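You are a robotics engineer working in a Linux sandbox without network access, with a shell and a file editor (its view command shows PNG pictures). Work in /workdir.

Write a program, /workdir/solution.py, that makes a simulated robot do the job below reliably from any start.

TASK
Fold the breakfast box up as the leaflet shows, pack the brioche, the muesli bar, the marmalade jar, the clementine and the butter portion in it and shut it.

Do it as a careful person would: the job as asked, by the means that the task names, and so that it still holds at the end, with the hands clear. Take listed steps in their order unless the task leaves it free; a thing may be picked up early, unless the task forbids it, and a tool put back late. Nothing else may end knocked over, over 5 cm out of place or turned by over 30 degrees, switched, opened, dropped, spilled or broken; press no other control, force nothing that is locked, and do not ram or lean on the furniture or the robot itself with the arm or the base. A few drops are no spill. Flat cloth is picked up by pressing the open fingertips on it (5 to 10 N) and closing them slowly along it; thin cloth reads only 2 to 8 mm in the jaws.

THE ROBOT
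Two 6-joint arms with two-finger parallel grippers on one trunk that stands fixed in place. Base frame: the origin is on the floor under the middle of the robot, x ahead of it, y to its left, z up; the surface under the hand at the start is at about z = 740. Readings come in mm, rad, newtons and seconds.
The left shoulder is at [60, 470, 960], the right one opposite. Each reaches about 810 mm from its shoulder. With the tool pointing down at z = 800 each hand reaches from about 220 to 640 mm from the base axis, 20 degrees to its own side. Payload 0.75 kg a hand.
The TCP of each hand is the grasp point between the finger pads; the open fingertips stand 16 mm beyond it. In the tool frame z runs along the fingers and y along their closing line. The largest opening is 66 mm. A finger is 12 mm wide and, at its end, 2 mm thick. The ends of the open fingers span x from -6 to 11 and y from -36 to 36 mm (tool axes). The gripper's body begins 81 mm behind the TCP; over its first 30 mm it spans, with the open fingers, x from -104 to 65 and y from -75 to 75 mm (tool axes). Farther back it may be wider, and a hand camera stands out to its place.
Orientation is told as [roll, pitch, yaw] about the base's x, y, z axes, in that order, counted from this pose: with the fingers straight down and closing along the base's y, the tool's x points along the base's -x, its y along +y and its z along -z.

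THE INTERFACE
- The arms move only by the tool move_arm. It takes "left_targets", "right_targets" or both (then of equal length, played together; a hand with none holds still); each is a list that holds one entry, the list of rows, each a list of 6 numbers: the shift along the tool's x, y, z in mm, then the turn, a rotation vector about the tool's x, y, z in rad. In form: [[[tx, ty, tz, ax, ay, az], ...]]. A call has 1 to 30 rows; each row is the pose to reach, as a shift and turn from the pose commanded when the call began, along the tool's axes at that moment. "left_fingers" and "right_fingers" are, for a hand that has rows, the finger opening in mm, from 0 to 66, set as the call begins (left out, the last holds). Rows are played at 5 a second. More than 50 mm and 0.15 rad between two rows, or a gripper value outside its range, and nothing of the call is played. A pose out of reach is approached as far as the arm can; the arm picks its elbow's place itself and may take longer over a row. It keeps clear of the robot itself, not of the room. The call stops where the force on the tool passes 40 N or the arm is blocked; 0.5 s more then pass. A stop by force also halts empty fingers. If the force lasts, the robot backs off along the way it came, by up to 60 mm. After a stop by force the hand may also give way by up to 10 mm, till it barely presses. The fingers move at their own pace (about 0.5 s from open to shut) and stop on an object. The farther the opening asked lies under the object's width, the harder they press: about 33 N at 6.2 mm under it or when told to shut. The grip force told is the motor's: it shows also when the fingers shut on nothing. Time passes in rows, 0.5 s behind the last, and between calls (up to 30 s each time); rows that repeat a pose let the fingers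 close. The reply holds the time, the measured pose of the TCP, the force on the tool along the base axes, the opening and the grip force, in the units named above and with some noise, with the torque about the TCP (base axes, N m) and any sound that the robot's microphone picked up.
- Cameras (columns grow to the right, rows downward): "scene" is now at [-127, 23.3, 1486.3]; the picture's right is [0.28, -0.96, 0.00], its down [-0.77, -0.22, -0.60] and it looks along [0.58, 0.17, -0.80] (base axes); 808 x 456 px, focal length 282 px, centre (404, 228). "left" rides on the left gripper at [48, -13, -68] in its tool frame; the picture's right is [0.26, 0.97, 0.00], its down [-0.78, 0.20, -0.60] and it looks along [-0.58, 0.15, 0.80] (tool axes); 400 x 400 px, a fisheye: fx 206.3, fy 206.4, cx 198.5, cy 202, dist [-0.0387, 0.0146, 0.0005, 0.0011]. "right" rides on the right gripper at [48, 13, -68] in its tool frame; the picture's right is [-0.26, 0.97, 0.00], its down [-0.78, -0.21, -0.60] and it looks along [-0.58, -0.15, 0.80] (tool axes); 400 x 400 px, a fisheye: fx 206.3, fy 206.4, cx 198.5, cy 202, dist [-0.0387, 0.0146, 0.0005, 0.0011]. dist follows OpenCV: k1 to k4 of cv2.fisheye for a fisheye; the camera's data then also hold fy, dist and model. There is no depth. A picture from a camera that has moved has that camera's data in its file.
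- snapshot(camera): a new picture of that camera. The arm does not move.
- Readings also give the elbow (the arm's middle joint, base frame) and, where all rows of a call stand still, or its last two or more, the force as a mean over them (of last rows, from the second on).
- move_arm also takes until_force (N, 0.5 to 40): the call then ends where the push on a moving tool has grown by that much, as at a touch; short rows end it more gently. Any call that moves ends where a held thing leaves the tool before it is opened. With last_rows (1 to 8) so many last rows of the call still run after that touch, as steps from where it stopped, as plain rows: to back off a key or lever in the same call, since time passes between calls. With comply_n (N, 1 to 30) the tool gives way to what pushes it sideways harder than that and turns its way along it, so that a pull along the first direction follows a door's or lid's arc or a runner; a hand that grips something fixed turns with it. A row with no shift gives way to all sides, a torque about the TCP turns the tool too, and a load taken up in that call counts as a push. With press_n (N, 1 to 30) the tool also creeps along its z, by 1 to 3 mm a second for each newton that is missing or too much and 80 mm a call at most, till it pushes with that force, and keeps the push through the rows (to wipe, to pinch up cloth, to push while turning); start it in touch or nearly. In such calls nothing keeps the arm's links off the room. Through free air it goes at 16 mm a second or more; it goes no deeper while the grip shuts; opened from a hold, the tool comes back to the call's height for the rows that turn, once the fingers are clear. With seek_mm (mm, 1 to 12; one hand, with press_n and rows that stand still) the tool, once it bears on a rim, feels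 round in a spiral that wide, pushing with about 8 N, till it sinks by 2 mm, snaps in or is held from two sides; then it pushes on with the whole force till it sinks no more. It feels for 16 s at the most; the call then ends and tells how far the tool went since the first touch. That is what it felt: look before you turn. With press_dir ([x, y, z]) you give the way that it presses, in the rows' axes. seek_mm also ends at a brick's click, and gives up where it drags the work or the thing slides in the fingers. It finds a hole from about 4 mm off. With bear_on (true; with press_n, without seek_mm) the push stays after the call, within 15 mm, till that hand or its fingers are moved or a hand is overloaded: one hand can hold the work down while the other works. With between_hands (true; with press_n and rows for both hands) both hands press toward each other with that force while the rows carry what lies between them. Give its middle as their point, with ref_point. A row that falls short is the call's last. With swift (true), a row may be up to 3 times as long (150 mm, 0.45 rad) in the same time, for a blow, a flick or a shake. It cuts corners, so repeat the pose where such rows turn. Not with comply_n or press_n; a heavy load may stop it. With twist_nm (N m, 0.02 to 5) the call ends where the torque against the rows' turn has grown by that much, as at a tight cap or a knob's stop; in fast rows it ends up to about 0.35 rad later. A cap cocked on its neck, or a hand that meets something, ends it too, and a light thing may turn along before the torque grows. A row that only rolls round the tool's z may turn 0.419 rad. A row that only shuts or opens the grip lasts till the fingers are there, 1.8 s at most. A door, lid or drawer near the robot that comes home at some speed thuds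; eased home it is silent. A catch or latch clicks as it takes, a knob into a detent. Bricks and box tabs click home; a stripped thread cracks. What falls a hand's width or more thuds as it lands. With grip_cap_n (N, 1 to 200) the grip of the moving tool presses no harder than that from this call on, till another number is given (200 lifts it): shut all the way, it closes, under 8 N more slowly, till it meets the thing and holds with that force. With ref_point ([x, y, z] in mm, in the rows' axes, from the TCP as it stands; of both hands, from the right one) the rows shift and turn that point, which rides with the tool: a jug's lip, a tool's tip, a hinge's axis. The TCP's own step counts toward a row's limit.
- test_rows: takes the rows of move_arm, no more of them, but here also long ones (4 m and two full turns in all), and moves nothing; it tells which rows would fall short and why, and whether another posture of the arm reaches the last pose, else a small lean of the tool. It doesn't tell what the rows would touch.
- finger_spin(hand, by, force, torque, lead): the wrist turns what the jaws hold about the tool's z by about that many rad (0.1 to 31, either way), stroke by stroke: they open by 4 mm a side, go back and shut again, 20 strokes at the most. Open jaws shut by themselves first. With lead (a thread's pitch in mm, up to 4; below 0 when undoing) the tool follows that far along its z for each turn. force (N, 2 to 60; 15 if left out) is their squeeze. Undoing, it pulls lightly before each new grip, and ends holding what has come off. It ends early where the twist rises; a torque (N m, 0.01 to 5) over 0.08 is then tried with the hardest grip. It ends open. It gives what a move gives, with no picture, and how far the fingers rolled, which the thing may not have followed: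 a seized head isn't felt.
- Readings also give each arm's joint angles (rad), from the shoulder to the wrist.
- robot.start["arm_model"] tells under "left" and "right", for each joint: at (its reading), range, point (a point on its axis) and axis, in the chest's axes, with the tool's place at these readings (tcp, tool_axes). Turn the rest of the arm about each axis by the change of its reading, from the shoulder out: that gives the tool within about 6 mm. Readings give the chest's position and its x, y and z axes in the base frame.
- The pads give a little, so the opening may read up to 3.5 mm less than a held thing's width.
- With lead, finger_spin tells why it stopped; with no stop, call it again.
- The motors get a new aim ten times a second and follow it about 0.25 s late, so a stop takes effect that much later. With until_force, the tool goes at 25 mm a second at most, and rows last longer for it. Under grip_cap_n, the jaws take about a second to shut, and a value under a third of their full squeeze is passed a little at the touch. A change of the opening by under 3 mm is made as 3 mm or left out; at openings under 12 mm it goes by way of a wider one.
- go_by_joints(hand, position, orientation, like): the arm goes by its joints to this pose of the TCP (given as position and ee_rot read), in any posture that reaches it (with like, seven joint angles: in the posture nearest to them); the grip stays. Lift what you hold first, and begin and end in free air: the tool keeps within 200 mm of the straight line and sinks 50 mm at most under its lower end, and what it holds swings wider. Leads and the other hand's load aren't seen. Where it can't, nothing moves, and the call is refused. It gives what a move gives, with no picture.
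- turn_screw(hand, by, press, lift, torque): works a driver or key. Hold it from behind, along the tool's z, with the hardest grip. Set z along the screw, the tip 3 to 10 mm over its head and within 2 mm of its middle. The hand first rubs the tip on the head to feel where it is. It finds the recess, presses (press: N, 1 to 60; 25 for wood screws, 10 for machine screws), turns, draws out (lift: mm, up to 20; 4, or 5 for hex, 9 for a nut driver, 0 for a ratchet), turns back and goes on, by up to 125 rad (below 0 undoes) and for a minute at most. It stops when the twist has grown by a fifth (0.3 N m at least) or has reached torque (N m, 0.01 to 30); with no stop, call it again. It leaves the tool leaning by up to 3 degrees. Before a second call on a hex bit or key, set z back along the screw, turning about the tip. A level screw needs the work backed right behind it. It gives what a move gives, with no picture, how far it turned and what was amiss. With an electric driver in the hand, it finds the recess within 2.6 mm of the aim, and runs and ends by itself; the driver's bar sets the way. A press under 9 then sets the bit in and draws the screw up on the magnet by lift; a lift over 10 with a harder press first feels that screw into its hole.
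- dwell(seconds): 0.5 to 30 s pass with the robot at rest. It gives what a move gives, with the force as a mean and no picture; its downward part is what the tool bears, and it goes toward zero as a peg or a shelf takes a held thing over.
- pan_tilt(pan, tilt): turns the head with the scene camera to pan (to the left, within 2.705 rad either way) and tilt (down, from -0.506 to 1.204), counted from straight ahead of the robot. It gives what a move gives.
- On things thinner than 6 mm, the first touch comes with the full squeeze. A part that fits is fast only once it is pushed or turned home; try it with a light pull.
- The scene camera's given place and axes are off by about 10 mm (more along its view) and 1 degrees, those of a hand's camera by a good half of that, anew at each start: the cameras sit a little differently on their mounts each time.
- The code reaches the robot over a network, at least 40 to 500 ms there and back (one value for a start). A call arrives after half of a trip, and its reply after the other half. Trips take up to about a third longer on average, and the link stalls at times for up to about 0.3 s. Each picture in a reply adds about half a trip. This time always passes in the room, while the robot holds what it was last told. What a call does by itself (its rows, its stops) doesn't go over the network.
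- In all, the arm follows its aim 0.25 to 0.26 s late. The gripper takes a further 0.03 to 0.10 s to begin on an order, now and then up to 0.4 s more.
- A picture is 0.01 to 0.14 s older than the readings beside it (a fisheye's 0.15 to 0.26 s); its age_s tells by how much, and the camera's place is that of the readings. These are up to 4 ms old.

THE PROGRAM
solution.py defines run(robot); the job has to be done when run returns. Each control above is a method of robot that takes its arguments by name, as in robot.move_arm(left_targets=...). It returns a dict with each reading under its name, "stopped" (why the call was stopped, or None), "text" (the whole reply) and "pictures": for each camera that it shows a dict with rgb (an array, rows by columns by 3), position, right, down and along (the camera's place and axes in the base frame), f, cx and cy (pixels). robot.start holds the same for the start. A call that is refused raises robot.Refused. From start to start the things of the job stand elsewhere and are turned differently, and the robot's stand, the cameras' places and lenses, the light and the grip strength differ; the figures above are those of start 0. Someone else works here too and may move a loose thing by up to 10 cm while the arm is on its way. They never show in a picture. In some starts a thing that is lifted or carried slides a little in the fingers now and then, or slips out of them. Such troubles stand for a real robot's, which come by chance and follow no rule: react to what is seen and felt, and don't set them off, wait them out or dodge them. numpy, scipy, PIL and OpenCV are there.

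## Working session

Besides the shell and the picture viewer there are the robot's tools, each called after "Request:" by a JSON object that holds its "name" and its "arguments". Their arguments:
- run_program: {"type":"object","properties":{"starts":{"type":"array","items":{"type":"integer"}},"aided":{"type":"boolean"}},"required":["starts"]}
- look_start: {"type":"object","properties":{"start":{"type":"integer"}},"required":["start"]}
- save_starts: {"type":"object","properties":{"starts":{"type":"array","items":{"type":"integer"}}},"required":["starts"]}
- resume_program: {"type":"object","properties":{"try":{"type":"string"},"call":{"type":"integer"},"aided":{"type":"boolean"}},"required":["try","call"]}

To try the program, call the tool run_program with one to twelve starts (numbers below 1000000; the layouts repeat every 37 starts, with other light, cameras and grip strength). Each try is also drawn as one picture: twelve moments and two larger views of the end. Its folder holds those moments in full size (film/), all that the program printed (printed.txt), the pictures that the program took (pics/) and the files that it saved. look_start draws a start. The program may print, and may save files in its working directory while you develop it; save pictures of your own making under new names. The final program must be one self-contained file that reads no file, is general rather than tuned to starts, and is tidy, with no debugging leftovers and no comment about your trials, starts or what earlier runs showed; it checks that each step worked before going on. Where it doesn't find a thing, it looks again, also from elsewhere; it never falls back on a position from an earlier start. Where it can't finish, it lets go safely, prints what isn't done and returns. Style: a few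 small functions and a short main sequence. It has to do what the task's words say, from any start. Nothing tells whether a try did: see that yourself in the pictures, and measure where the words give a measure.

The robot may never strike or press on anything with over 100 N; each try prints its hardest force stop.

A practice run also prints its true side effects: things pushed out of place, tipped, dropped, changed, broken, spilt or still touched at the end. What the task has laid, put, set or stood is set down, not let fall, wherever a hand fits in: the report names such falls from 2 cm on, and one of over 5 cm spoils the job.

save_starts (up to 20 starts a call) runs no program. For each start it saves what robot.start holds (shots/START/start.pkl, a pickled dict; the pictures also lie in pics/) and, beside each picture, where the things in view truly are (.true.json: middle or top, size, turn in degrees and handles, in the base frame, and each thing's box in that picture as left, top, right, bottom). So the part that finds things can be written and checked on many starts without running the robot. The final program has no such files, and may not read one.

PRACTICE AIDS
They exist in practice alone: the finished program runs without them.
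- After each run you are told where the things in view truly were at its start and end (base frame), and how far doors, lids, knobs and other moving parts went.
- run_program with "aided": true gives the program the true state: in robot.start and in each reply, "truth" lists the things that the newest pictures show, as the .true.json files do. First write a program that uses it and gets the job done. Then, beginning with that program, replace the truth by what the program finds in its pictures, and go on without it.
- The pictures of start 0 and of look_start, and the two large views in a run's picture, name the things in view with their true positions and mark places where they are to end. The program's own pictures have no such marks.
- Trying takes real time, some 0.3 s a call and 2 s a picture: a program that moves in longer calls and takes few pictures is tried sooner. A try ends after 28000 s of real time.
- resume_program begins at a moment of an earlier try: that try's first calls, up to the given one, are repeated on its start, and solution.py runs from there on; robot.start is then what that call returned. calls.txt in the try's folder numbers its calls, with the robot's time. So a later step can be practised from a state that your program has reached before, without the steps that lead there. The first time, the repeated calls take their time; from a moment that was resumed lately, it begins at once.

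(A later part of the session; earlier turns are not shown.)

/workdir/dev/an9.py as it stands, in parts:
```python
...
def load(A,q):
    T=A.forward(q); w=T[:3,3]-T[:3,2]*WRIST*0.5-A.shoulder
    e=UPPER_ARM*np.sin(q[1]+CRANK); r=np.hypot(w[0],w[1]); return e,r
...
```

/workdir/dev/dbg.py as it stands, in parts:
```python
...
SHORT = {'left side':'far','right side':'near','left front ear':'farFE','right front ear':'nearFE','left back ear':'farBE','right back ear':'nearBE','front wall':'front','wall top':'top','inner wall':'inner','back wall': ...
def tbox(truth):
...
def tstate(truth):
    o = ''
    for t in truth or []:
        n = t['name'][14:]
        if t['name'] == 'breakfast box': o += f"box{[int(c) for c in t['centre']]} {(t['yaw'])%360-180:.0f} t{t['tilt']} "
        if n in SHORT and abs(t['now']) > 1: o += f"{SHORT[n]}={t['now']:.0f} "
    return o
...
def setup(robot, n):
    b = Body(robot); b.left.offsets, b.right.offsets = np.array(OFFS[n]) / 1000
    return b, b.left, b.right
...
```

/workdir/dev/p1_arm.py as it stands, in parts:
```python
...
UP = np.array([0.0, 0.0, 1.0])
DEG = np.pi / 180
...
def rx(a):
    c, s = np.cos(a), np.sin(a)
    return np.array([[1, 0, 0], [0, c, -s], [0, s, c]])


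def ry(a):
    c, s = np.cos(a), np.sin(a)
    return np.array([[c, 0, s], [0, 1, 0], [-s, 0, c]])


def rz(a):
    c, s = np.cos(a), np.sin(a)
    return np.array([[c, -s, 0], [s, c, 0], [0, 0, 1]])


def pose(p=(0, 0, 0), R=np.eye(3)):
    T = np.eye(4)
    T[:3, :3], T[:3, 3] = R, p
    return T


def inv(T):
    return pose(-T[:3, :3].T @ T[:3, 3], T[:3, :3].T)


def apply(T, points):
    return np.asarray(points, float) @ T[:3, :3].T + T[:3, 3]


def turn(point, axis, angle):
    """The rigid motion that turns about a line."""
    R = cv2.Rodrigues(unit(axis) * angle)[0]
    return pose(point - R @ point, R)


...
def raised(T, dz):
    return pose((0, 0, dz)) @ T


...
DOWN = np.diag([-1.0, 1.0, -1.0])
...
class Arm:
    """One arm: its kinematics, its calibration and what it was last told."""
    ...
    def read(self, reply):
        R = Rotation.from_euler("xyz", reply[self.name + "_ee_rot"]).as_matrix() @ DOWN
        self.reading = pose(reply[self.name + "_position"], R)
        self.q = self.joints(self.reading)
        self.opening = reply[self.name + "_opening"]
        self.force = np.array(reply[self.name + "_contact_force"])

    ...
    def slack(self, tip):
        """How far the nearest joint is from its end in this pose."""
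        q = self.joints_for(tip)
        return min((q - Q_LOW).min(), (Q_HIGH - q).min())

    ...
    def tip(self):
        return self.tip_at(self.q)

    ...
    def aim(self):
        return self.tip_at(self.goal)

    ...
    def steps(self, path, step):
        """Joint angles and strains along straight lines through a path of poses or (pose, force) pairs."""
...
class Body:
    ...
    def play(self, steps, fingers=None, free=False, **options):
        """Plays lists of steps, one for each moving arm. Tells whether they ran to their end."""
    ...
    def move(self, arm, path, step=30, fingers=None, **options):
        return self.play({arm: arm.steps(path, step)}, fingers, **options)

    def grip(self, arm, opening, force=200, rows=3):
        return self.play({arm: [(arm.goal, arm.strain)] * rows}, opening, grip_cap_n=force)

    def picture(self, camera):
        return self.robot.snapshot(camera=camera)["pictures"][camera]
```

```bash
cd /workdir && cat > dev/p2_box.py <<'EOF'


# ---------------------------------------------------------------- the box
# Its frame lies on the table under the middle of the floor: y points to the front wall, x to the far side.

TABLE, CARD = 740.0, 3.0


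def mirrored(half):
    return half + [(-x, y) for x, y in half[::-1]]


PANELS = {      # name: parent, a point of the crease, the way that the panel runs from it, outline
    "floor": (None, (0, 0), (1, 0), mirrored([(101.5, -96.6), (101.5, 96.6)])),
    "front": ("floor", (0, 96.6), (0, 1), mirrored([(101.5, 96.6), (101.5, 154.6)])),
    "top": ("front", (0, 154.6), (0, 1), mirrored([(98.7, 154.6), (98.7, 161.5)])),
    "inner": ("top", (0, 161.5), (0, 1), mirrored([(98.7, 161.5), (95.9, 217.7), (73.7, 217.7), (73.7, 220.7),
                                                   (40.5, 220.7), (40.5, 217.7)])),
    "back": ("floor", (0, -96.6), (0, -1), mirrored([(101.5, -154.6), (101.5, -96.6)])),
    "lid": ("back", (0, -154.6), (0, -1), mirrored([(97, -337.6), (97, -154.6)])),
    "flap": ("lid", (0, -337.6), (0, -1), mirrored([(80.5, -387.8), (92.5, -337.6)])),
}
for _side, _x in (("far", 1), ("near", -1)):
    PANELS[_side] = ("floor", (101.5 * _x, 0), (_x, 0),
                     [(x * _x, y) for x, y in ((101.5, -93.2), (159.6, -93.2), (159.6, 93.2), (101.5, 93.2))])
    PANELS[_side + " wing"] = ("lid", (97 * _x, -246), (_x, 0), [(x * _x, y) for x, y in (
        (97, -331.6), (147, -311.7), (147, -216.2), (135, -192.3), (118, -169.7), (97, -159.3))])
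    for _end, _y in ((" front ear", 1), (" back ear", -1)):
        PANELS[_side + _end] = (_side, (101.5 * _x, 93.2 * _y), (0, _y), [(x * _x, y * _y) for x, y in (
            (104, 93.2), (157.7, 93.2), (157.7, 133.2), (147.6, 153.3), (104, 153.3))])


class Box:
    """Where the box lies and how far each of its creases is bent, in degrees."""

    def __init__(self, frame, angles=None):
        self.frame, self.angles = frame, dict(angles or dict.fromkeys(PANELS, 0.0))

    def placed(self, name):
        """The motion that takes a panel from the drawing of the blank to its place."""
        parent, point, way, _ = PANELS[name]
        if parent is None:
            return self.frame
        return self.placed(parent) @ turn(np.array([*point, CARD / 2]), (way[1], -way[0], 0), self.angles[name] * DEG)

    def crease(self, name):
        """The frame of a panel's crease: y along it, x the way of the unbent panel, z out of its inner face."""
        parent, point, way, _ = PANELS[name]
        return self.placed(parent) @ pose((*point, CARD / 2), rz(np.arctan2(way[1], way[0])))


def bent(angle):
    return pose(R=ry(-angle * DEG))


def across(p, lean=0.0, tilt=0.0, flip=1):
    """A hand in a crease's frame that closes across the crease, leaning away from it and tilted along it."""
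    return pose(p, ry(lean * DEG) @ rx(tilt * DEG) @ rz(-flip * 90 * DEG) @ DOWN)
EOF
cat >> dev/dbg.py <<'EOF'
LONG = dict(farFE='far front ear', nearFE='near front ear', farBE='far back ear', nearBE='near back ear', farW='far wing', nearW='near wing')
_ang = {}
def truebox(b, look=None):
    tr = b.robot.snapshot(camera=look)['truth'] if look else b.reply['truth']
    for t in tr:
        k = SHORT.get(t['name'][14:])
        if k: _ang[LONG.get(k, k)] = t['now']
    return Box(tbox(tr), {**dict.fromkeys(PANELS, 0.0), **_ang})
def rp(b, tag, arm):
    e = arm.tip[:3, 3] - arm.aim[:3, 3]
    snd = [l for l in b.reply['text'].split('\n') if 'sound' in l or 'click' in l]
    print(tag, f"e{e.round().astype(int)} F{arm.force.round().astype(int)} o{arm.opening:.0f}", tstate(b.reply.get('truth')), *snd)
EOF
cat > mk <<'EOF'
#!/bin/sh
cd /workdir; cat dev/p1_arm.py dev/p2_box.py dev/dbg.py "$@" > solution.py
EOF
cat > dev/plan0.py <<'EOF'
import pickle
exec(open('dev/p1_arm.py').read()+open('dev/p2_box.py').read())
np.set_printoptions(suppress=True, precision=2, linewidth=200)
s=pickle.load(open('shots/26/start.pkl','rb')); L,R=Arm('left',s),Arm('right',s)
HULL=np.array([(x,y,z) for x in(-32,24) for y in(-75,75) for z in(-86,-110)]+[(x,y,z) for x in(-108,) for y in(-22,22) for z in(-101,-151)]+[(61,y,z) for y in(-28,28) for z in (-72,-110)])
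def ev(arm,path):
    sl=min(arm.slack(T) for T in path); P=np.concatenate([apply(T,HULL) for T in path])
    low=P[P[:,2]<850]
    return '%.2f z%.0f x%.0f X%.0f'%(sl,P[:,2].min()-740,low[:,0].min() if len(low) else 0,(P[:,0]-.36*(P[:,2]-740)).max())
if __name__=='__main__':
  for x,y,th in((360,-280,-10),(360,-280,-25),(430,-280,-20),(400,-340,-20)):
    box=Box(pose((x,y,740),rz(th*DEG))); print(x,y,th)
    for n in('far','near'):
        H=box.crease(n)
        for yy in(106,-106): print(' ',n,'slit',yy,[ev(R,[H@bent(a)@across((29,yy,0),0,0,f) for a in range(0,51,5)]) for f in(1,-1)])
        for yy in(40,-40): print(' ',n,'over',yy,[ev(R,[H@bent(a)@across((10,yy,0),90,0,f) for a in range(80,136,5)]) for f in(1,-1)])
        box.angles[n]=90
        for e in(' front ear',' back ear'):
            H=box.crease(n+e); sg=np.sign(H[2,1])
            print(' ',n+e,[ev(R,[H@bent(a)@across((35,30*sg,0),90,-90*sg,f) for a in range(0,151,10)]) for f in(1,-1)])
EOF
python dev/plan0.py
```

```text
360 -280 -10
  far slit 106 ['-0.05 z22 x350 X553', '0.36 z22 x362 X555']
  far slit -106 ['0.08 z22 x313 X517', '0.10 z22 x325 X518']
  far over 40 ['-0.00 z16 x321 X530', '0.33 z16 x327 X532']
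  far over -40 ['-0.09 z16 x307 X516', '0.19 z16 x313 X518']
  far front ear ['0.45 z103 x376 X518', '-0.05 z103 x444 X519']
  far back ear ['-0.06 z103 x421 X473', '0.58 z103 x344 X475']
  near slit 106 ['0.16 z22 x135 X346', '0.14 z22 x134 X345']
  near slit -106 ['0.40 z22 x172 X383', '0.28 z22 x170 X381']
  near over 40 ['0.22 z16 x156 X382', '0.01 z16 x154 X381']
  near over -40 ['0.37 z16 x170 X396', '0.01 z16 x168 X395']
  near front ear ['0.56 z103 x238 X373', '-0.02 z103 x265 X339']
  near back ear ['-0.06 z103 x200 X306', '0.32 z103 x206 X341']
360 -280 -25
  far slit 106 ['-0.02 z22 x350 X570', '0.37 z22 x383 X573']
  far slit -106 ['0.11 z22 x261 X480', '0.19 z22 x294 X483']
  far over 40 ['0.02 z16 x306 X531', '0.45 z16 x334 X535']
  far over -40 ['-0.03 z16 x272 X497', '0.30 z16 x300 X501']
  far front ear ['0.45 z103 x391 X542', '-0.03 z103 x455 X545']
  far back ear ['0.00 z103 x387 X444', '0.52 z103 x313 X445']
  near slit 106 ['0.19 z22 x119 X332', '0.17 z22 x115 X323']
  near slit -106 ['0.38 z22 x208 X422', '0.06 z22 x205 X413']
  near over 40 ['0.33 z16 x155 X378', '-0.00 z16 x152 X374']
  near over -40 ['0.48 z16 x189 X412', '-0.01 z16 x186 X408']
  near front ear ['0.61 z103 x269 X404', '-0.04 z103 x288 X370']
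  near back ear ['0.01 z103 x163 X291', '0.32 z103 x190 X325']
430 -280 -20
  far slit 106 ['-0.07 z22 x420 X636', '0.10 z22 x446 X639']
  far slit -106 ['-0.01 z22 x348 X564', '0.19 z22 x374 X566']
  far over 40 ['-0.08 z16 x381 X602', '0.29 z16 x401 X605']
  far over -40 ['0.06 z16 x353 X575', '0.30 z16 x374 X578']
  far front ear ['0.20 z103 x457 X606', '-0.02 z103 x522 X608']
  far back ear ['-0.07 z103 x470 X523', '0.66 z103 x394 X525']
  near slit 106 ['0.28 z22 x192 X403', '0.27 z22 x190 X400']
  near slit -106 ['0.23 z22 x265 X475', '0.25 z22 x262 X473']
  near over 40 ['0.34 z16 x224 X449', '0.09 z16 x221 X447']
  near over -40 ['0.34 z16 x251 X477', '0.07 z16 x248 X474']
  near front ear ['0.56 z103 x328 X463', '-0.02 z103 x356 X429']
  near back ear ['-0.08 z103 x244 X365', '0.40 z103 x265 X400']
400 -340 -20
  far slit 106 ['0.00 z22 x390 X606', '0.33 z22 x416 X609']
  far slit -106 ['0.08 z22 x318 X534', '0.09 z22 x344 X536']
  far over 40 ['0.05 z16 x351 X572', '0.32 z16 x371 X575']
  far over -40 ['-0.01 z16 x323 X545', '0.19 z16 x344 X548']
  far front ear ['0.42 z103 x427 X576', '-0.07 z103 x492 X578']
  far back ear ['-0.07 z103 x440 X493', '0.61 z103 x364 X495']
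  near slit 106 ['0.17 z22 x162 X373', '0.16 z22 x160 X370']
  near slit -106 ['0.38 z22 x235 X445', '0.31 z22 x232 X443']
  near over 40 ['0.22 z16 x194 X419', '0.08 z16 x191 X417']
  near over -40 ['0.37 z16 x221 X447', '0.06 z16 x218 X444']
  near front ear ['0.57 z103 x298 X433', '-0.05 z103 x326 X399']
  near back ear ['-0.09 z103 x214 X335', '0.33 z103 x235 X370']
```

```bash
cd /workdir && cat > dev/e21.py <<'EOF'
def run(robot):
    b, L, R = setup(robot, 26)
    b.move(R, [raised(R.tip, -30)], free=True)
    for name, s in (('far', 1), ('near', -1)):
        H = truebox(b, 'scene').crease(name); y, f = 106 * s, -s
        b.move(R, [H @ across((27.5, y, 110), 1.5, 0, f)], fingers=66, free=True); b.picture('right')
        b.move(R, [H @ across((27.5, y, 10), 1.5, 0, f)], free=True)
        T = H @ across((27.5, y, 1.6), 1.5, 0, f); b.move(R, [T, (T, -8 * UP)], step=4); rp(b, 'down', R)
        b.play({R: R.steps([(H @ across((29.3, y, 1.6), 1.5, 0, f), -8 * UP)], 4) * 6}, 0, grip_cap_n=15); rp(b, 'pinch', R)
        for a in (15, 30, 40, 45, 50):
            b.move(R, [(H @ bent(a) @ across((29.3, y, 1.5), 0, 0, f), -8 * UP)], step=6); rp(b, a, R)
        robot.dwell(seconds=3); b.grip(R, 66); rp(b, 'open', R)
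        b.move(R, [H @ across((28, y, 20), -20, 0, f), H @ across((30, y, 25), 0, 0, f)], step=8); rp(b, 'rest', R)
        H = truebox(b).crease(name); y = 40 * s
        b.move(R, [H @ across((28, y, 25), 4, 0, f), H @ across((28, y, 6), 4, 0, f)], step=10); rp(b, 'straddle', R)
        for w in (50, 40, 28, 16, 0):
            b.move(R, [H @ across((w / 2 - 2, y, 6), 4, 0, f)], step=8, fingers=w); rp(b, w, R)
        b.move(R, [H @ bent(90) @ across((9, y, 0), 90, 0, f)], step=8)
        if s > 0:
            H = Box(pose((420, -270, 740), rz(-20 * DEG))).crease(name)
            b.move(R, [H @ bent(90) @ across((9, y, 0), 90, 0, f)], step=12); rp(b, 'moved', R)
        for a in (110, 125, 133):
            b.move(R, [H @ bent(a) @ across((7, y, 0), 90, 0, f)], step=8); rp(b, a, R)
        robot.dwell(seconds=4)
        b.move(R, [H @ bent(95) @ across((8, y, 0), 90, 0, f)], step=8); rp(b, 'back', R)
        b.move(R, [H @ across((0, y, 10), 8, 0, f), H @ across((10, y, 90), 8, 0, f)], step=15, fingers=50); rp(b, 'left', R)
        b.move(R, [pose((330, -450, 960), DOWN)], free=True)
    b.picture('scene')
EOF
./mk dev/e21.py
```

```text
(no output)
```

Request:
{"name": "resume_program", "arguments": {"try": "023_start26", "call": 28, "aided": true}}

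```text
start 26: the program ran to its end; ended at 161 s after 59 calls; force stops 0; side effects: none; picture: runs/028_start26/film.png
truly, at the start (base frame, mm): breakfast box middle [423.0, -117.0, 741.0], turned 168.0 degrees; brioche middle [413.0, 219.0, 757.0], turned -7.0 degrees; breakfast box inside top [422.0, -119.0, 743.0], turned 168.0 degrees; muesli bar middle [411.0, 337.0, 749.0], turned 127.0 degrees; marmalade jar middle [664.0, 177.0, 760.0], turned 74.0 degrees; clementine middle [554.0, 393.0, 759.0], turned 70.0 degrees; butter portion middle [271.0, 197.0, 748.0], turned 11.0 degrees; breakfast box right side middle [295.0, -90.0, 741.0], turned to 0.0 degrees (shut 90.0, open 0.0); breakfast box right front ear middle [320.0, 30.0, 741.0], turned to -0.0 degrees (shut 90.0, open 0.0); breakfast box right back ear middle [270.0, -210.0, 741.0], turned to 0.0 degrees (shut 90.0, open 0.0); breakfast box front wall middle [449.0, 6.0, 741.0], turned to -0.0 degrees (shut 90.0, open 0.0); breakfast box wall top middle [455.0, 38.0, 741.0], turned to -0.0 degrees (shut 90.0, open 0.0); breakfast box back wall middle [397.0, -240.0, 741.0], turned to -0.0 degrees (shut 90.0, open 0.0); breakfast box inner wall middle [462.0, 69.0, 741.0], turned to -0.0 degrees (shut 90.0, open 0.0); breakfast box right lid wing middle [254.0, -337.0, 741.0], turned to 0.0 degrees (shut 90.0, open 0.0); breakfast box left side middle [551.0, -144.0, 741.0], turned to 0.0 degrees (shut 90.0, open 0.0)
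truly, at the end (base frame, mm): breakfast box middle [386.0, -355.0, 742.0], turned 167.0 degrees; brioche middle [413.0, 219.0, 757.0], turned -7.0 degrees; breakfast box inside top [385.0, -356.0, 743.0], turned 167.0 degrees; muesli bar middle [411.0, 337.0, 749.0], turned 127.0 degrees; marmalade jar middle [664.0, 177.0, 760.0], turned 74.0 degrees; clementine middle [554.0, 393.0, 759.0], turned 70.0 degrees; butter portion middle [271.0, 197.0, 748.0], turned 11.0 degrees; breakfast box right back ear middle [252.0, -450.0, 769.0], turned to 0.6 degrees (shut 90.0, open 0.0); breakfast box back wall middle [358.0, -477.0, 741.0], turned to -0.0 degrees (shut 90.0, open 0.0); breakfast box right side middle [279.0, -330.0, 769.0], turned to 73.2 degrees (shut 90.0, open 0.0); breakfast box left back ear middle [478.0, -502.0, 761.0], turned to 1.1 degrees (shut 90.0, open 0.0); breakfast box lid middle [331.0, -595.0, 742.0], turned to 0.0 degrees (shut 90.0, open 0.0); breakfast box left side middle [506.0, -382.0, 761.0], turned to 41.2 degrees (shut 90.0, open 0.0); breakfast box right lid wing middle [213.0, -571.0, 742.0], turned to 0.0 degrees (shut 90.0, open 0.0); breakfast box left lid wing middle [447.0, -625.0, 742.0], turned to 1.2 degrees (shut 90.0, open 0.0); breakfast box right front ear middle [306.0, -210.0, 769.0], turned to -1.3 degrees (shut 90.0, open 0.0)
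truly, parts that move: breakfast box right side turns from 90 (shut) to 0 (open) degrees: 0 at the start, 0 to 127.3 on the way, 73.2 at the end; breakfast box right front ear turns from 90 (shut) to 0 (open) degrees: -0 at the start, -11.8 to 4.1 on the way, -1.3 at the end; breakfast box right back ear turns from 90 (shut) to 0 (open) degrees: 0 at the start, 0 to 0.7 on the way, 0.6 at the end; breakfast box front wall turns from 90 (shut) to 0 (open) degrees: -0 at the start, -2.7 to 4.3 on the way, 0 at the end; breakfast box wall top turns from 90 (shut) to 0 (open) degrees: -0 at the start, -0 to 1.1 on the way, 0.8 at the end; breakfast box back wall turns from 90 (shut) to 0 (open) degrees: -0 at the start, -2.7 to 5 on the way, -0 at the end; breakfast box inner wall turns from 90 (shut) to 0 (open) degrees: -0 at the start, -0 to 0.4 on the way, 0.4 at the end; breakfast box right lid wing turns from 90 (shut) to 0 (open) degrees: 0 at the start, 0 to 0 on the way, 0 at the end
 7  1 15] F[5 2 5] o19 box[393, -316, 742] -4 t0 farFE=-4 far=42 
0 e[11  1 20] F[11  5  6] o14 box[393, -316, 742] -4 t0 farFE=-4 far=50 
moved e[ 3 14 20] F[6 7 7] o14 box[382, -324, 742] -14 t0 farFE=-6 far=55 
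110 e[ 5 14 27] F[-4  1 19] o16 box[386, -325, 743] -14 t1 farFE=-8 far=67 back=-1 
125 e[ 9 16 31] F[-10  -1  31] o18 box[396, -329, 746] -12 t3 farFE=-10 far=78 front=3 nearFE=2 back=-3 
133 e[ 7 18 33] F[-12  -2  31] o19 box[399, -329, 749] -12 t4 farFE=-11 far=86 front=4 nearFE=4 back=-3 
back e[14 10 24] F[ 1  1 17] o13 box[395, -332, 742] -13 t0 farFE=-7 far=59 nearFE=1 
left e[1 1 2] F[ 2  1 -4] o50 box[389, -339, 742] -14 t0 far=41 nearFE=1 
down e[ 1 -2 -1] F[ 1  0 18] o66 box[389, -339, 742] -14 t0 nearFE=1 far=41 
pinch e[ 0 -2 -1] F[3 2 5] o52 box[389, -339, 742] -14 t0 far=41 
15 e[-1 -1 -2] F[-6 -4 11] o52 box[388, -339, 741] -14 t0 near=14 far=41 
30 e[-1  1 -2] F[-8 -6 14] o51 box[389, -338, 742] -14 t0 nearFE=-2 near=28 far=41 
40 e[-1  1 -2] F[-8 -6 17] o51 box[389, -338, 742] -14 t0 nearFE=-3 near=38 far=41 
45 e[-1  2 -2] F[-8 -6 20] o51 box[389, -338, 742] -14 t0 nearFE=-3 near=42 far=41 
50 e[-1  2 -2] F[-10  -7  20] o51 box[389, -338, 742] -14 t0 nearFE=-4 near=48 far=41 
open e[-3  3  2] F[-9 -8 28] o60 box[390, -337, 742] -14 t0 nearFE=-3 near=47 far=41 
rest e[-1  0 -2] F[ 3  5 -4] o66 box[393, -340, 757] -14 t3 nearFE=-5 near=22 front=-2 far=41 
straddle e[-4 43 13] F[ 0 33  8] o64 box[383, -355, 753] -13 t6 nearFE=-7 near=32 back=5 far=41 
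50 e[-11  42   9] F[-10  25   3] o48 box[376, -355, 750] -12 t5 nearFE=-7 near=28 front=1 back=5 far=41 
40 e[-11  39   8] F[-6 23  3] o38 box[375, -355, 749] -12 t4 nearFE=-10 near=38 back=4 far=41 
28 e[-11  39   7] F[-5 25  3] o28 box[376, -355, 748] -12 t4 nearFE=-12 near=51 front=2 back=4 far=41 
  !! stopped in row 1 (right hand): the held thing left the tool; the commanded pose is now the measured one
16 e[0 0 0] F[0 0 0] o14 box[389, -355, 742] -14 t0 nearFE=-1 near=67 far=41 
0 e[-5  7  2] F[-8  1  8] o3 box[387, -355, 741] -13 t0 nearFE=-1 near=80 far=41 
110 e[-3  7  2] F[-4  2  5] o3 box[387, -355, 741] -13 t0 nearFE=-1 near=104 far=41 
125 e[-3  7  2] F[-3  2  5] o3 box[387, -355, 741] -13 t0 nearFE=-1 near=119 far=41 
133 e[-3  7  2] F[-4  2  6] o3 box[387, -355, 741] -13 t0 nearFE=-1 near=127 far=41 
back e[-3  6  0] F[ 3  7 -4] o2 box[386, -355, 742] -13 t0 nearFE=-1 near=95 far=41 
left e[-1 -1 -1] F[ 1  1 -5] o50 box[386, -355, 742] -13 t0 near=73 nearFE=-1 far=41
```

```bash
cd /workdir && head -16 runs/028_start26/printed.txt
```

```text
  !! right hand out of reach, approached as far as the arm can: row 15 (row 15: joint 2 at its end (1 is at the shoulder); short by 6.0 mm and 0.017 rad)
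down e[-1  0  0] F[ 7  3 16] o66 box[420, -247, 742] -7 t0 
pinch e[-1 -1 -1] F[ 8  6 12] o52 box[419, -247, 742] -7 t0 
15 e[-2 -2 -1] F[9 5 4] o52 box[416, -248, 742] -7 t0 far=14 
30 e[-1 -3 -1] F[7 5 3] o51 box[416, -248, 741] -7 t0 farFE=-2 far=29 
40 e[ 0 -3 -1] F[3 3 7] o51 box[416, -248, 742] -7 t0 farFE=-3 far=39 
45 e[ 0 -3 -1] F[2 1 8] o51 box[416, -248, 742] -7 t0 farFE=-3 far=44 
50 e[ 1 -3 -1] F[-3 -2 16] o51 box[417, -248, 742] -7 t0 farFE=-3 far=49 
open e[ 5 -3  4] F[2 0 5] o64 box[417, -248, 742] -7 t0 farFE=-2 far=46 
rest e[ 0  0 -2] F[-11  -7   1] o66 box[414, -247, 754] -7 t4 farFE=-6 far=21 front=-3 top=1 
straddle e[-3 -1 -3] F[-4 -2  2] o66 box[396, -314, 744] -6 t1 farFE=-6 far=21 front=-2 top=1 
50 e[-2  0 -3] F[ 9  5 -4] o50 box[400, -314, 743] -6 t1 farFE=-5 far=21 front=-2 top=1 
40 e[-2  0 -3] F[9 4 0] o45 box[398, -314, 743] -6 t1 farFE=-5 far=22 front=-2 top=1 
  !! stopped in row 1 (right hand): the held thing left the tool; the commanded pose is now the measured one
28 e[0 0 0] F[4 2 0] o29 box[394, -316, 742] -4 t0 farFE=-2 far=31 
16 e[ 7  1 15] F[5 2 5] o19 box[393, -316, 742] -4 t0 farFE=-4 far=42 
```

```bash
cd /workdir
cat > dev/e22.py <<'EOF'
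def run(robot):
    b, L, R = setup(robot, 26)
    b.move(R, [raised(R.tip, -30)], free=True)
    for name, s, top in (('far', 1, 45), ('near', -1, 35)):
        H = truebox(b, 'scene').crease(name); y, f = 106 * s, -s
        b.move(R, [H @ across((27.5, y, 80), 1.5, 0, f)], fingers=66, free=True); b.picture('right')
        b.move(R, [H @ across((27.5, y, 10), 1.5, 0, f)], free=True)
        T = H @ across((27.5, y, 1.6), 1.5, 0, f); b.move(R, [T, (T, -8 * UP)], step=4)
        b.play({R: R.steps([(H @ across((29.3, y, 1.6), 1.5, 0, f), -8 * UP)], 4) * 6}, 0, grip_cap_n=22); rp(b, 'pinch', R)
        G = inv(H) @ R.tip; print(apply(G, [(0, -26, 0), (0, 26, 0)]))
        for a in (0, 15, 30, top):
            b.move(R, [raised(H @ bent(a) @ G, 4)], step=6); rp(b, a, R)
        robot.dwell(seconds=3); b.grip(R, 66); rp(b, 'open', R)
        b.move(R, [H @ across((28, y, 20), -20, 0, f), H @ across((30, y, 25), 0, 0, f)], step=8); rp(b, 'rest', R)
        b.move(R, [H @ across((30, y, 60), 0, 0, f)], step=8); rp(b, 'rest', R)
        if [t for t in b.reply['truth'] if t['name'] == 'breakfast box'][0]['tilt'] > 1: return
EOF
./mk dev/e22.py
```

```text
(no output)
```

Request:
{"name": "resume_program", "arguments": {"try": "023_start26", "call": 28, "aided": true}}

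```text
start 26: the program ran to its end; ended at 97 s after 29 calls; force stops 0; side effects: none; picture: runs/029_start26/film.png
truly, at the start (base frame, mm): breakfast box middle [423.0, -117.0, 741.0], turned 168.0 degrees; brioche middle [413.0, 219.0, 757.0], turned -7.0 degrees; breakfast box inside top [422.0, -119.0, 743.0], turned 168.0 degrees; muesli bar middle [411.0, 337.0, 749.0], turned 127.0 degrees; marmalade jar middle [664.0, 177.0, 760.0], turned 74.0 degrees; clementine middle [554.0, 393.0, 759.0], turned 70.0 degrees; butter portion middle [271.0, 197.0, 748.0], turned 11.0 degrees; breakfast box right side middle [295.0, -90.0, 741.0], turned to 0.0 degrees (shut 90.0, open 0.0); breakfast box right front ear middle [320.0, 30.0, 741.0], turned to -0.0 degrees (shut 90.0, open 0.0); breakfast box right back ear middle [270.0, -210.0, 741.0], turned to 0.0 degrees (shut 90.0, open 0.0); breakfast box front wall middle [449.0, 6.0, 741.0], turned to -0.0 degrees (shut 90.0, open 0.0); breakfast box wall top middle [455.0, 38.0, 741.0], turned to -0.0 degrees (shut 90.0, open 0.0); breakfast box back wall middle [397.0, -240.0, 741.0], turned to -0.0 degrees (shut 90.0, open 0.0); breakfast box inner wall middle [462.0, 69.0, 741.0], turned to -0.0 degrees (shut 90.0, open 0.0); breakfast box right lid wing middle [254.0, -337.0, 741.0], turned to 0.0 degrees (shut 90.0, open 0.0); breakfast box left side middle [551.0, -144.0, 741.0], turned to 0.0 degrees (shut 90.0, open 0.0)
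truly, at the end (base frame, mm): breakfast box middle [420.0, -254.0, 742.0], turned 173.0 degrees; brioche middle [413.0, 219.0, 757.0], turned -7.0 degrees; breakfast box inside top [420.0, -255.0, 743.0], turned 173.0 degrees; muesli bar middle [411.0, 337.0, 749.0], turned 127.0 degrees; marmalade jar middle [664.0, 177.0, 760.0], turned 74.0 degrees; clementine middle [554.0, 393.0, 759.0], turned 70.0 degrees; butter portion middle [271.0, 197.0, 748.0], turned 11.0 degrees; breakfast box right front ear middle [304.0, -117.0, 742.0], turned to 0.0 degrees (shut 90.0, open 0.0); breakfast box right side middle [290.0, -238.0, 742.0], turned to -0.0 degrees (shut 90.0, open 0.0); breakfast box front wall middle [434.0, -129.0, 742.0], turned to 0.0 degrees (shut 90.0, open 0.0); breakfast box wall top middle [438.0, -97.0, 742.0], turned to 0.3 degrees (shut 90.0, open 0.0); breakfast box inner wall middle [442.0, -65.0, 742.0], turned to 0.2 degrees (shut 90.0, open 0.0); breakfast box right back ear middle [276.0, -360.0, 742.0], turned to 0.0 degrees (shut 90.0, open 0.0); breakfast box back wall middle [405.0, -379.0, 742.0], turned to -0.0 degrees (shut 90.0, open 0.0); breakfast box left front ear middle [564.0, -147.0, 742.0], turned to 0.1 degrees (shut 90.0, open 0.0); breakfast box left side middle [550.0, -269.0, 742.0], turned to -0.0 degrees (shut 90.0, open 0.0)
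truly, parts that move: breakfast box right side turns from 90 (shut) to 0 (open) degrees: 0 at the start, 0 to 0 on the way, -0 at the end; breakfast box right front ear turns from 90 (shut) to 0 (open) degrees: -0 at the start, -0 to -0 on the way, 0 at the end; breakfast box right back ear turns from 90 (shut) to 0 (open) degrees: 0 at the start, 0 to 0 on the way, 0 at the end; breakfast box front wall turns from 90 (shut) to 0 (open) degrees: -0 at the start, -0 to 0.2 on the way, 0 at the end; breakfast box wall top turns from 90 (shut) to 0 (open) degrees: -0 at the start, -0 to 0.3 on the way, 0.3 at the end; breakfast box back wall turns from 90 (shut) to 0 (open) degrees: -0 at the start, -0 to -0 on the way, -0 at the end; breakfast box inner wall turns from 90 (shut) to 0 (open) degrees: -0 at the start, -0 to 0.2 on the way, 0.2 at the end; breakfast box right lid wing turns from 90 (shut) to 0 (open) degrees: 0 at the start, 0 to 0 on the way, 0 at the end
pinch e[ 5 -6  1] F[10  6 13] o0 box[404, -251, 742] -4 t0 
[[ 61.1 100.6   2.6]
 [  9.1 100.8   3.3]]
0 e[ 2 -1  1] F[12  6 -3] o0 box[403, -251, 742] -4 t0 
15 e[ 1 -1 -3] F[10  7 -5] o0 box[403, -251, 742] -4 t0 
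30 e[ 1 -1 -2] F[ 8  6 -3] o0 box[403, -251, 742] -4 t0 
45 e[ 1 -2 -3] F[ 6  5 -5] o0 box[403, -251, 742] -4 t0 
open e[ 1 -2 -2] F[ 4  4 -4] o66 box[403, -251, 742] -4 t0 
rest e[ 2 -2 -1] F[-11  -6   3] o66 box[403, -251, 742] -4 t0 
rest e[ 2 -1 -2] F[ 4  3 -4] o66 box[403, -251, 742] -4 t0 
pinch e[-4  0 -1] F[-1  3 13] o0 box[420, -254, 742] -7 t0 
[[   7.3 -106.     1.8]
 [  59.3 -105.7    0.2]]
0 e[ 1 -1 -1] F[ 2  4 -4] o0 box[420, -254, 742] -7 t0 
15 e[ 3 -3 -3] F[-4 -4  2] o0 box[420, -254, 742] -7 t0 
30 e[ 2 -2 -1] F[-4 -5  2] o0 box[420, -254, 742] -7 t0 
35 e[ 2 -2 -2] F[-4 -4  2] o0 box[420, -254, 742] -7 t0 
open e[ 1 -3 -1] F[1 0 0] o66 box[420, -254, 742] -7 t0 
rest e[ 1 -2 -3] F[ 4  6 -4] o66 box[420, -254, 742] -7 t0 
rest e[ 1 -2 -2] F[ 1  0 -5] o66 box[420, -254, 742] -7 t0
```

```bash
cd /workdir && cat > dev/e23.py <<'EOF'
def run(robot):
    b, L, R = setup(robot, 26)
    b.move(R, [raised(R.tip, -30)], free=True)
    name, s = 'near', -1
    H = truebox(b, 'scene').crease(name); y, f = 106 * s, -s
    b.move(R, [H @ across((28, y, 80), 4, 0, f)], fingers=66, free=True); b.picture('right')
    for k, (lean, tilt) in enumerate(((1, 0), (0.2, 0), (1.8, 0), (-.5, 0), (2.5, 0), (1, 6), (0, 6), (2, 6), (1.3, 0))):
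        H = truebox(b).crease(name)
        b.move(R, [H @ across((28.4, y, 12), 4, tilt, f)], free=True, fingers=66, grip_cap_n=200)
        T = H @ across((28.4, y, 2.5), 4, tilt, f); b.move(R, [T, (T, -4 * UP)], step=4)
        b.grip(R, 55.5, rows=1); o0 = R.opening
        T = H @ across((28.4, y, 1.6), lean, tilt, f); b.move(R, [(T, -9 * UP)], step=4); z0 = apply(inv(H) @ R.tip, [(0, -27 * f, 0), (0, 27 * f, 0)])[:, 2]
        b.grip(R, 52, rows=1); o1 = R.opening, b.reply['right_finger_force']; z1 = apply(inv(H) @ R.tip, [(0, -27 * f, 0), (0, 27 * f, 0)])[:, 2]
        b.grip(R, 45, 18, rows=1); G = inv(H) @ R.tip
        print(lean, tilt, o0, z0, o1, z1, R.opening, b.reply['right_finger_force'])
        if k == 8: break
        b.grip(R, 58, rows=1); b.move(R, [H @ across((28.4, y, 15), 4, tilt, f)], step=6); rp(b, '   up', R)
    for a in (0, 15, 30, 45):
        b.move(R, [raised(H @ bent(a) @ G, 4)], step=6); rp(b, a, R)
    robot.dwell(seconds=3); b.grip(R, 66); rp(b, 'open', R)
    b.move(R, [H @ across((28, y, 20), -20, 0, f), H @ across((30, y, 25), 0, 0, f)], step=8); rp(b, 'rest', R)
    b.move(R, [H @ across((30, y, 60), 0, 0, f)], step=8); rp(b, 'rest', R)
EOF
./mk dev/e23.py
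```

```text
(no output)
```

Request:
{"name": "resume_program", "arguments": {"try": "023_start26", "call": 28, "aided": true}}

```text
start 26: the program ran to its end; ended at 161 s after 82 calls; force stops 0; side effects: bb box front is still touched; bb box right front ear is still touched; picture: runs/030_start26/film.png
truly, at the start (base frame, mm): breakfast box middle [423.0, -117.0, 741.0], turned 168.0 degrees; brioche middle [413.0, 219.0, 757.0], turned -7.0 degrees; breakfast box inside top [422.0, -119.0, 743.0], turned 168.0 degrees; muesli bar middle [411.0, 337.0, 749.0], turned 127.0 degrees; marmalade jar middle [664.0, 177.0, 760.0], turned 74.0 degrees; clementine middle [554.0, 393.0, 759.0], turned 70.0 degrees; butter portion middle [271.0, 197.0, 748.0], turned 11.0 degrees; breakfast box right side middle [295.0, -90.0, 741.0], turned to 0.0 degrees (shut 90.0, open 0.0); breakfast box right front ear middle [320.0, 30.0, 741.0], turned to -0.0 degrees (shut 90.0, open 0.0); breakfast box right back ear middle [270.0, -210.0, 741.0], turned to 0.0 degrees (shut 90.0, open 0.0); breakfast box front wall middle [449.0, 6.0, 741.0], turned to -0.0 degrees (shut 90.0, open 0.0); breakfast box wall top middle [455.0, 38.0, 741.0], turned to -0.0 degrees (shut 90.0, open 0.0); breakfast box back wall middle [397.0, -240.0, 741.0], turned to -0.0 degrees (shut 90.0, open 0.0); breakfast box inner wall middle [462.0, 69.0, 741.0], turned to -0.0 degrees (shut 90.0, open 0.0); breakfast box right lid wing middle [254.0, -337.0, 741.0], turned to 0.0 degrees (shut 90.0, open 0.0); breakfast box left side middle [551.0, -144.0, 741.0], turned to 0.0 degrees (shut 90.0, open 0.0)
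truly, at the end (base frame, mm): breakfast box middle [463.0, -258.0, 778.0], turned 171.0 degrees; brioche middle [413.0, 219.0, 757.0], turned -7.0 degrees; breakfast box inside top [463.0, -260.0, 780.0], turned 171.0 degrees; muesli bar middle [411.0, 337.0, 749.0], turned 127.0 degrees; marmalade jar middle [664.0, 177.0, 760.0], turned 74.0 degrees; clementine middle [554.0, 393.0, 759.0], turned 70.0 degrees; butter portion middle [271.0, 197.0, 748.0], turned 11.0 degrees; breakfast box right front ear middle [357.0, -119.0, 812.0], turned to -4.2 degrees (shut 90.0, open 0.0); breakfast box right side middle [338.0, -240.0, 803.0], turned to 19.0 degrees (shut 90.0, open 0.0); breakfast box front wall middle [483.0, -134.0, 789.0], turned to -2.6 degrees (shut 90.0, open 0.0); breakfast box wall top middle [488.0, -102.0, 790.0], turned to 1.3 degrees (shut 90.0, open 0.0); breakfast box inner wall middle [494.0, -71.0, 793.0], turned to 1.2 degrees (shut 90.0, open 0.0); breakfast box right back ear middle [318.0, -360.0, 792.0], turned to 1.2 degrees (shut 90.0, open 0.0); breakfast box left front ear middle [611.0, -157.0, 775.0], turned to 0.2 degrees (shut 90.0, open 0.0); breakfast box back wall middle [443.0, -382.0, 768.0], turned to 1.2 degrees (shut 90.0, open 0.0); breakfast box left side middle [592.0, -278.0, 764.0], turned to 1.2 degrees (shut 90.0, open 0.0)
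truly, parts that move: breakfast box right side turns from 90 (shut) to 0 (open) degrees: 0 at the start, -0.1 to 42.7 on the way, 19 at the end; breakfast box right front ear turns from 90 (shut) to 0 (open) degrees: -0 at the start, -4.2 to 3 on the way, -4.2 at the end; breakfast box right back ear turns from 90 (shut) to 0 (open) degrees: 0 at the start, 0 to 1.3 on the way, 1.2 at the end; breakfast box front wall turns from 90 (shut) to 0 (open) degrees: -0 at the start, -2.6 to 0.1 on the way, -2.6 at the end; breakfast box wall top turns from 90 (shut) to 0 (open) degrees: -0 at the start, -0 to 1.4 on the way, 1.3 at the end; breakfast box back wall turns from 90 (shut) to 0 (open) degrees: -0 at the start, -0.3 to 1.5 on the way, 1.2 at the end; breakfast box inner wall turns from 90 (shut) to 0 (open) degrees: -0 at the start, -0 to 1.2 on the way, 1.2 at the end; breakfast box right lid wing turns from 90 (shut) to 0 (open) degrees: 0 at the start, 0 to 0 on the way, 0 at the end
1 0 56.5 [1.1 0.4] (52.6, 1.2) [1.2 0.5] 51.5 15.4
   up e[ 3 -3 -3] F[ 5  6 -4] o58 box[425, -250, 751] -8 t2 
0.2 0 55.8 [-0.7 -1. ] (52.2, 0.1) [-0.7 -0.7] 51.5 15.5
   up e[ 2 -2 -3] F[ 4  5 -4] o58 box[431, -251, 751] -8 t2 
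1.8 0 56.2 [-0.1 -1.5] (53.3, 1.8) [-0.6 -1.7] 51.5 17.5
   up e[ 1 -3 -4] F[ 4  4 -5] o58 box[436, -253, 750] -8 t2 
-0.5 0 55.8 [-0.8 -0.5] (52.2, 0.3) [-0.8 -0.3] 51.5 16.3
   up e[ 1 -1 -3] F[ 4  5 -5] o58 box[440, -254, 751] -8 t2 
2.5 0 56.2 [ 0.4 -1.6] (52.2, 1.7) [ 0.1 -1.7] 51.5 15.9
   up e[ 2 -1 -1] F[ 4  5 -4] o58 box[445, -254, 752] -8 t2 
1 6 55.8 [-0.3 -1. ] (52.2, 0.6) [-0.1 -0.8] 51.5 16.5
   up e[ 1 -3 -2] F[ 4  6 -6] o58 box[448, -257, 752] -9 t2 
0 6 56.2 [-0.2 -0.4] (52.2, 0.0) [-0.3 -0.3] 51.5 16.5
   up e[ 2  0 -2] F[ 5  6 -4] o58 box[453, -258, 751] -9 t2 
2 6 55.8 [ 0.7 -1. ] (52.9, 1.0) [ 0.4 -1. ] 51.5 16.6
   up e[ 1 -2 -1] F[ 5  5 -5] o58 box[457, -259, 752] -9 t2 
1.3 0 56.2 [-0.7 -1.5] (52.2, 0.5) [-0.7 -1.5] 51.5 16.2
0 e[ 0  0 -1] F[ 0  0 -6] o52 box[456, -258, 743] -9 t1 nearBE=1 
15 e[2 1 1] F[-4 -5  2] o52 box[459, -256, 744] -8 t1 near=13 nearBE=1 far=1 
30 e[1 1 1] F[-5 -5  4] o52 box[459, -256, 745] -8 t2 near=28 nearBE=1 far=1 
45 e[1 0 0] F[-7 -6  3] o52 box[459, -257, 744] -8 t1 nearFE=-2 near=43 nearBE=1 far=1 
open e[0 1 1] F[-4 -3  3] o66 box[463, -258, 742] -8 t0 nearFE=1 near=26 front=-2 top=1 inner=1 nearBE=1 far=1 
rest e[-1  0 -1] F[ 6  4 -5] o66 box[463, -258, 756] -9 t4 nearFE=-2 near=19 front=-2 top=1 inner=1 nearBE=1 back=1 far=1 
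rest e[ 1  0 -2] F[ 1  0 -5] o66 box[463, -258, 778] -9 t8 nearFE=-4 near=19 front=-3 top=1 inner=1 nearBE=1 back=1 far=1
```

```bash
cd /workdir
tail -4 runs/030_start26/calls.txt
cat > dev/e24.py <<'EOF'
def run(robot):
    b, L, R = setup(robot, 26)
    name, s = 'near', -1
    H = truebox(b, 'scene').crease(name); y, f = 106 * s, -s; b.picture('right')
    b.move(R, [H @ across((34, y, 10), 0, 0, f)], step=8); rp(b, 'rest', R)
    for t in (12, -12, 25, -25, 25, -25, 0):
        b.move(R, [H @ across((34, y, 10), 0, t, f)], step=8); rp(b, t, R)
        if [t for t in b.reply['truth'] if t['name'] == 'breakfast box'][0]['centre'][2] < 743: break
    b.move(R, [H @ across((34, y, 40), 0, 0, f)], step=8, free=True)
    for k in range(2):
        box = truebox(b); H = box.crease(name); y = 40 * s; a = box.angles[name]
        b.move(R, [H @ across((28, y, 50), 1, 0, f)], fingers=66, grip_cap_n=200)
        T = H @ across((28, y, 1.6), 1, 0, f); b.move(R, [T], step=10); rp(b, 'straddle', R)
        w = 58 * np.cos(a * DEG) + 3
        b.move(R, [H @ across((w / 2 - 1, y, 1.6), 1, 0, f)], fingers=w)
        b.move(R, [(H @ across((w / 2 - 1, y, 1.6), 1, 0, f), -8 * UP)])
        b.grip(R, w - 15, 6, rows=1); rp(b, 'pinch', R); w = R.opening
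        for d in (10, 20, 30, 40, 50):
            b.move(R, [(H @ bent(d) @ across((w / 2 - 1, y, 1.6), 1, 0, f), -8 * UP)], step=6); rp(b, d, R)
        robot.dwell(seconds=3); b.grip(R, 66)
        b.move(R, [H @ across((28, y, 20), -20, 0, f), H @ across((30, y, 25), 0, 0, f)], step=8); rp(b, 'rest', R)
EOF
./mk dev/e24.py
```

```text
107 154.4 s dwell
108 156.8 s move_arm
109 159.3 s move_arm
110 161.1 s move_arm
```

Request:
{"name": "resume_program", "arguments": {"try": "030_start26", "call": 108, "aided": true}}

```text
start 26: the program ran to its end; ended at 228 s after 37 calls; force stops 1, the hardest at 40 N; side effects: bb box is still touched; bb box front is still touched; bb box right side is still touched; bb box right front ear is still touched; picture: runs/031_start26/film.png
truly, at the start (base frame, mm): breakfast box middle [423.0, -117.0, 741.0], turned 168.0 degrees; brioche middle [413.0, 219.0, 757.0], turned -7.0 degrees; breakfast box inside top [422.0, -119.0, 743.0], turned 168.0 degrees; muesli bar middle [411.0, 337.0, 749.0], turned 127.0 degrees; marmalade jar middle [664.0, 177.0, 760.0], turned 74.0 degrees; clementine middle [554.0, 393.0, 759.0], turned 70.0 degrees; butter portion middle [271.0, 197.0, 748.0], turned 11.0 degrees; breakfast box right side middle [295.0, -90.0, 741.0], turned to 0.0 degrees (shut 90.0, open 0.0); breakfast box right front ear middle [320.0, 30.0, 741.0], turned to -0.0 degrees (shut 90.0, open 0.0); breakfast box right back ear middle [270.0, -210.0, 741.0], turned to 0.0 degrees (shut 90.0, open 0.0); breakfast box front wall middle [449.0, 6.0, 741.0], turned to -0.0 degrees (shut 90.0, open 0.0); breakfast box wall top middle [455.0, 38.0, 741.0], turned to -0.0 degrees (shut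 90.0, open 0.0); breakfast box back wall middle [397.0, -240.0, 741.0], turned to -0.0 degrees (shut 90.0, open 0.0); breakfast box inner wall middle [462.0, 69.0, 741.0], turned to -0.0 degrees (shut 90.0, open 0.0); breakfast box right lid wing middle [254.0, -337.0, 741.0], turned to 0.0 degrees (shut 90.0, open 0.0); breakfast box left side middle [551.0, -144.0, 741.0], turned to 0.0 degrees (shut 90.0, open 0.0)
truly, at the end (base frame, mm): breakfast box middle [446.0, -347.0, 742.0], turned 171.0 degrees; brioche middle [413.0, 219.0, 757.0], turned -7.0 degrees; breakfast box inside top [446.0, -348.0, 744.0], turned 171.0 degrees; muesli bar middle [411.0, 337.0, 749.0], turned 127.0 degrees; marmalade jar middle [664.0, 177.0, 760.0], turned 74.0 degrees; clementine middle [554.0, 393.0, 759.0], turned 70.0 degrees; butter portion middle [271.0, 197.0, 748.0], turned 11.0 degrees; breakfast box right front ear middle [343.0, -206.0, 763.0], turned to -0.9 degrees (shut 90.0, open 0.0); breakfast box right side middle [324.0, -327.0, 762.0], turned to 41.9 degrees (shut 90.0, open 0.0); breakfast box front wall middle [466.0, -222.0, 745.0], turned to 2.5 degrees (shut 90.0, open 0.0); breakfast box wall top middle [471.0, -191.0, 747.0], turned to 0.8 degrees (shut 90.0, open 0.0); breakfast box inner wall middle [476.0, -159.0, 749.0], turned to 0.9 degrees (shut 90.0, open 0.0); breakfast box right back ear middle [305.0, -448.0, 761.0], turned to 1.1 degrees (shut 90.0, open 0.0); breakfast box left front ear middle [594.0, -246.0, 744.0], turned to 0.2 degrees (shut 90.0, open 0.0); breakfast box back wall middle [426.0, -471.0, 742.0], turned to 0.6 degrees (shut 90.0, open 0.0); breakfast box left side middle [575.0, -367.0, 743.0], turned to 1.0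 degrees (shut 90.0, open 0.0)
truly, parts that move: breakfast box right side turns from 90 (shut) to 0 (open) degrees: 0 at the start, -0.1 to 78.1 on the way, 41.9 at the end; breakfast box right front ear turns from 90 (shut) to 0 (open) degrees: -0 at the start, -10.3 to 11 on the way, -0.9 at the end; breakfast box right back ear turns from 90 (shut) to 0 (open) degrees: 0 at the start, 0 to 4.9 on the way, 1.1 at the end; breakfast box front wall turns from 90 (shut) to 0 (open) degrees: -0 at the start, -3.8 to 3.3 on the way, 2.5 at the end; breakfast box wall top turns from 90 (shut) to 0 (open) degrees: -0 at the start, -0 to 1.4 on the way, 0.8 at the end; breakfast box back wall turns from 90 (shut) to 0 (open) degrees: -0 at the start, -0.3 to 6.7 on the way, 0.6 at the end; breakfast box inner wall turns from 90 (shut) to 0 (open) degrees: -0 at the start, -0 to 1.2 on the way, 0.9 at the end; breakfast box right lid wing turns from 90 (shut) to 0 (open) degrees: 0 at the start, 0 to 0 on the way, 0 at the end

25 e[ 1  0 -3] F[-4 -6  2] o66 box[464, -258, 745] -9 t1 nearFE=-4 near=16 front=-3 top=1 inner=1 nearBE=1 far=1 
-25 e[ 2 -1 -3] F[ 5  3 -4] o66 box[471, -253, 744] -6 t1 nearFE=8 near=13 top=1 inner=1 nearBE=1 back=1 far=1 
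25 e[ 1 -1 -2] F[-5 -6  3] o66 box[465, -258, 745] -9 t1 nearFE=-4 near=16 front=-4 top=1 inner=1 nearBE=1 far=1 
-25 e[ 0 -1 -3] F[ 5  4 -4] o66 box[470, -253, 744] -6 t1 nearFE=11 near=10 front=1 top=1 inner=1 nearBE=1 back=1 far=1 
0 e[ 1  0 -2] F[-4 -4  2] o66 box[465, -257, 746] -9 t1 nearFE=-5 near=16 front=-4 top=1 inner=1 nearBE=1 far=1 
straddle e[ 1 -1  1] F[1 0 2] o66 box[463, -324, 743] -9 t1 nearFE=-3 near=16 top=1 inner=1 nearBE=1 far=1 
pinch e[ 2 -3 -2] F[2 0 8] o49 box[456, -323, 742] -8 t0 near=16 top=1 inner=1 nearBE=1 far=1 
10 e[-2 -1 -1] F[-6 -6 14] o49 box[456, -323, 742] -9 t0 nearFE=-2 near=25 top=1 inner=1 nearBE=1 far=1 
20 e[-1  1  0] F[-9 -7 15] o49 box[456, -323, 742] -10 t0 nearFE=-3 near=35 top=1 inner=1 nearBE=1 far=1 
30 e[0 2 0] F[-10  -7  16] o49 box[457, -322, 742] -10 t0 nearFE=-4 near=45 top=1 inner=1 nearBE=1 far=1 
40 e[1 3 1] F[-10  -7  20] o49 box[457, -322, 742] -10 t0 nearFE=-5 near=55 top=1 inner=1 nearBE=1 far=1 
50 e[1 4 2] F[-11  -6  22] o49 box[457, -322, 742] -11 t0 nearFE=-6 near=65 top=1 inner=1 nearBE=1 far=1 
rest e[0 1 0] F[ 5  5 -4] o66 box[458, -323, 756] -10 t4 nearFE=-7 near=29 front=-2 top=1 inner=1 nearBE=1 back=1 far=1 
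straddle e[-10  28   5] F[-3 17  3] o65 box[446, -347, 745] -9 t2 nearFE=-8 near=29 top=1 inner=1 nearBE=1 back=2 far=1 
pinch e[-14  27   0] F[-2 16  4] o46 box[439, -347, 742] -8 t0 nearFE=-3 near=28 top=1 inner=1 nearBE=1 far=1 
10 e[-16  28   0] F[-9 11  7] o45 box[439, -347, 741] -8 t0 nearFE=-3 near=39 front=1 top=1 inner=1 nearBE=1 far=1 
20 e[-15  29   1] F[-10   9  13] o45 box[440, -347, 742] -8 t0 nearFE=-4 near=49 front=1 top=1 inner=1 nearBE=1 far=1 
30 e[-14  29   1] F[-10   9  15] o45 box[441, -347, 742] -8 t0 nearFE=-6 near=58 front=1 top=1 inner=1 nearBE=1 far=1 
40 e[-14  29   1] F[-12   7  17] o45 box[441, -347, 742] -8 t0 nearFE=-8 near=68 front=1 top=1 inner=1 nearBE=1 far=1 
50 e[-14  30   2] F[-14   5  22] o45 box[441, -347, 742] -8 t0 nearFE=-9 near=78 front=2 top=1 inner=1 nearBE=1 far=1 
  !! stopped in row 3 (right hand): the force on the tool passed its limit at 40 N (the readings are from after the stop); the commanded pose is now the measured one
rest e[0 0 0] F[-6 -2  2] o66 box[447, -347, 742] -9 t0 near=42 front=3 nearBE=1
```

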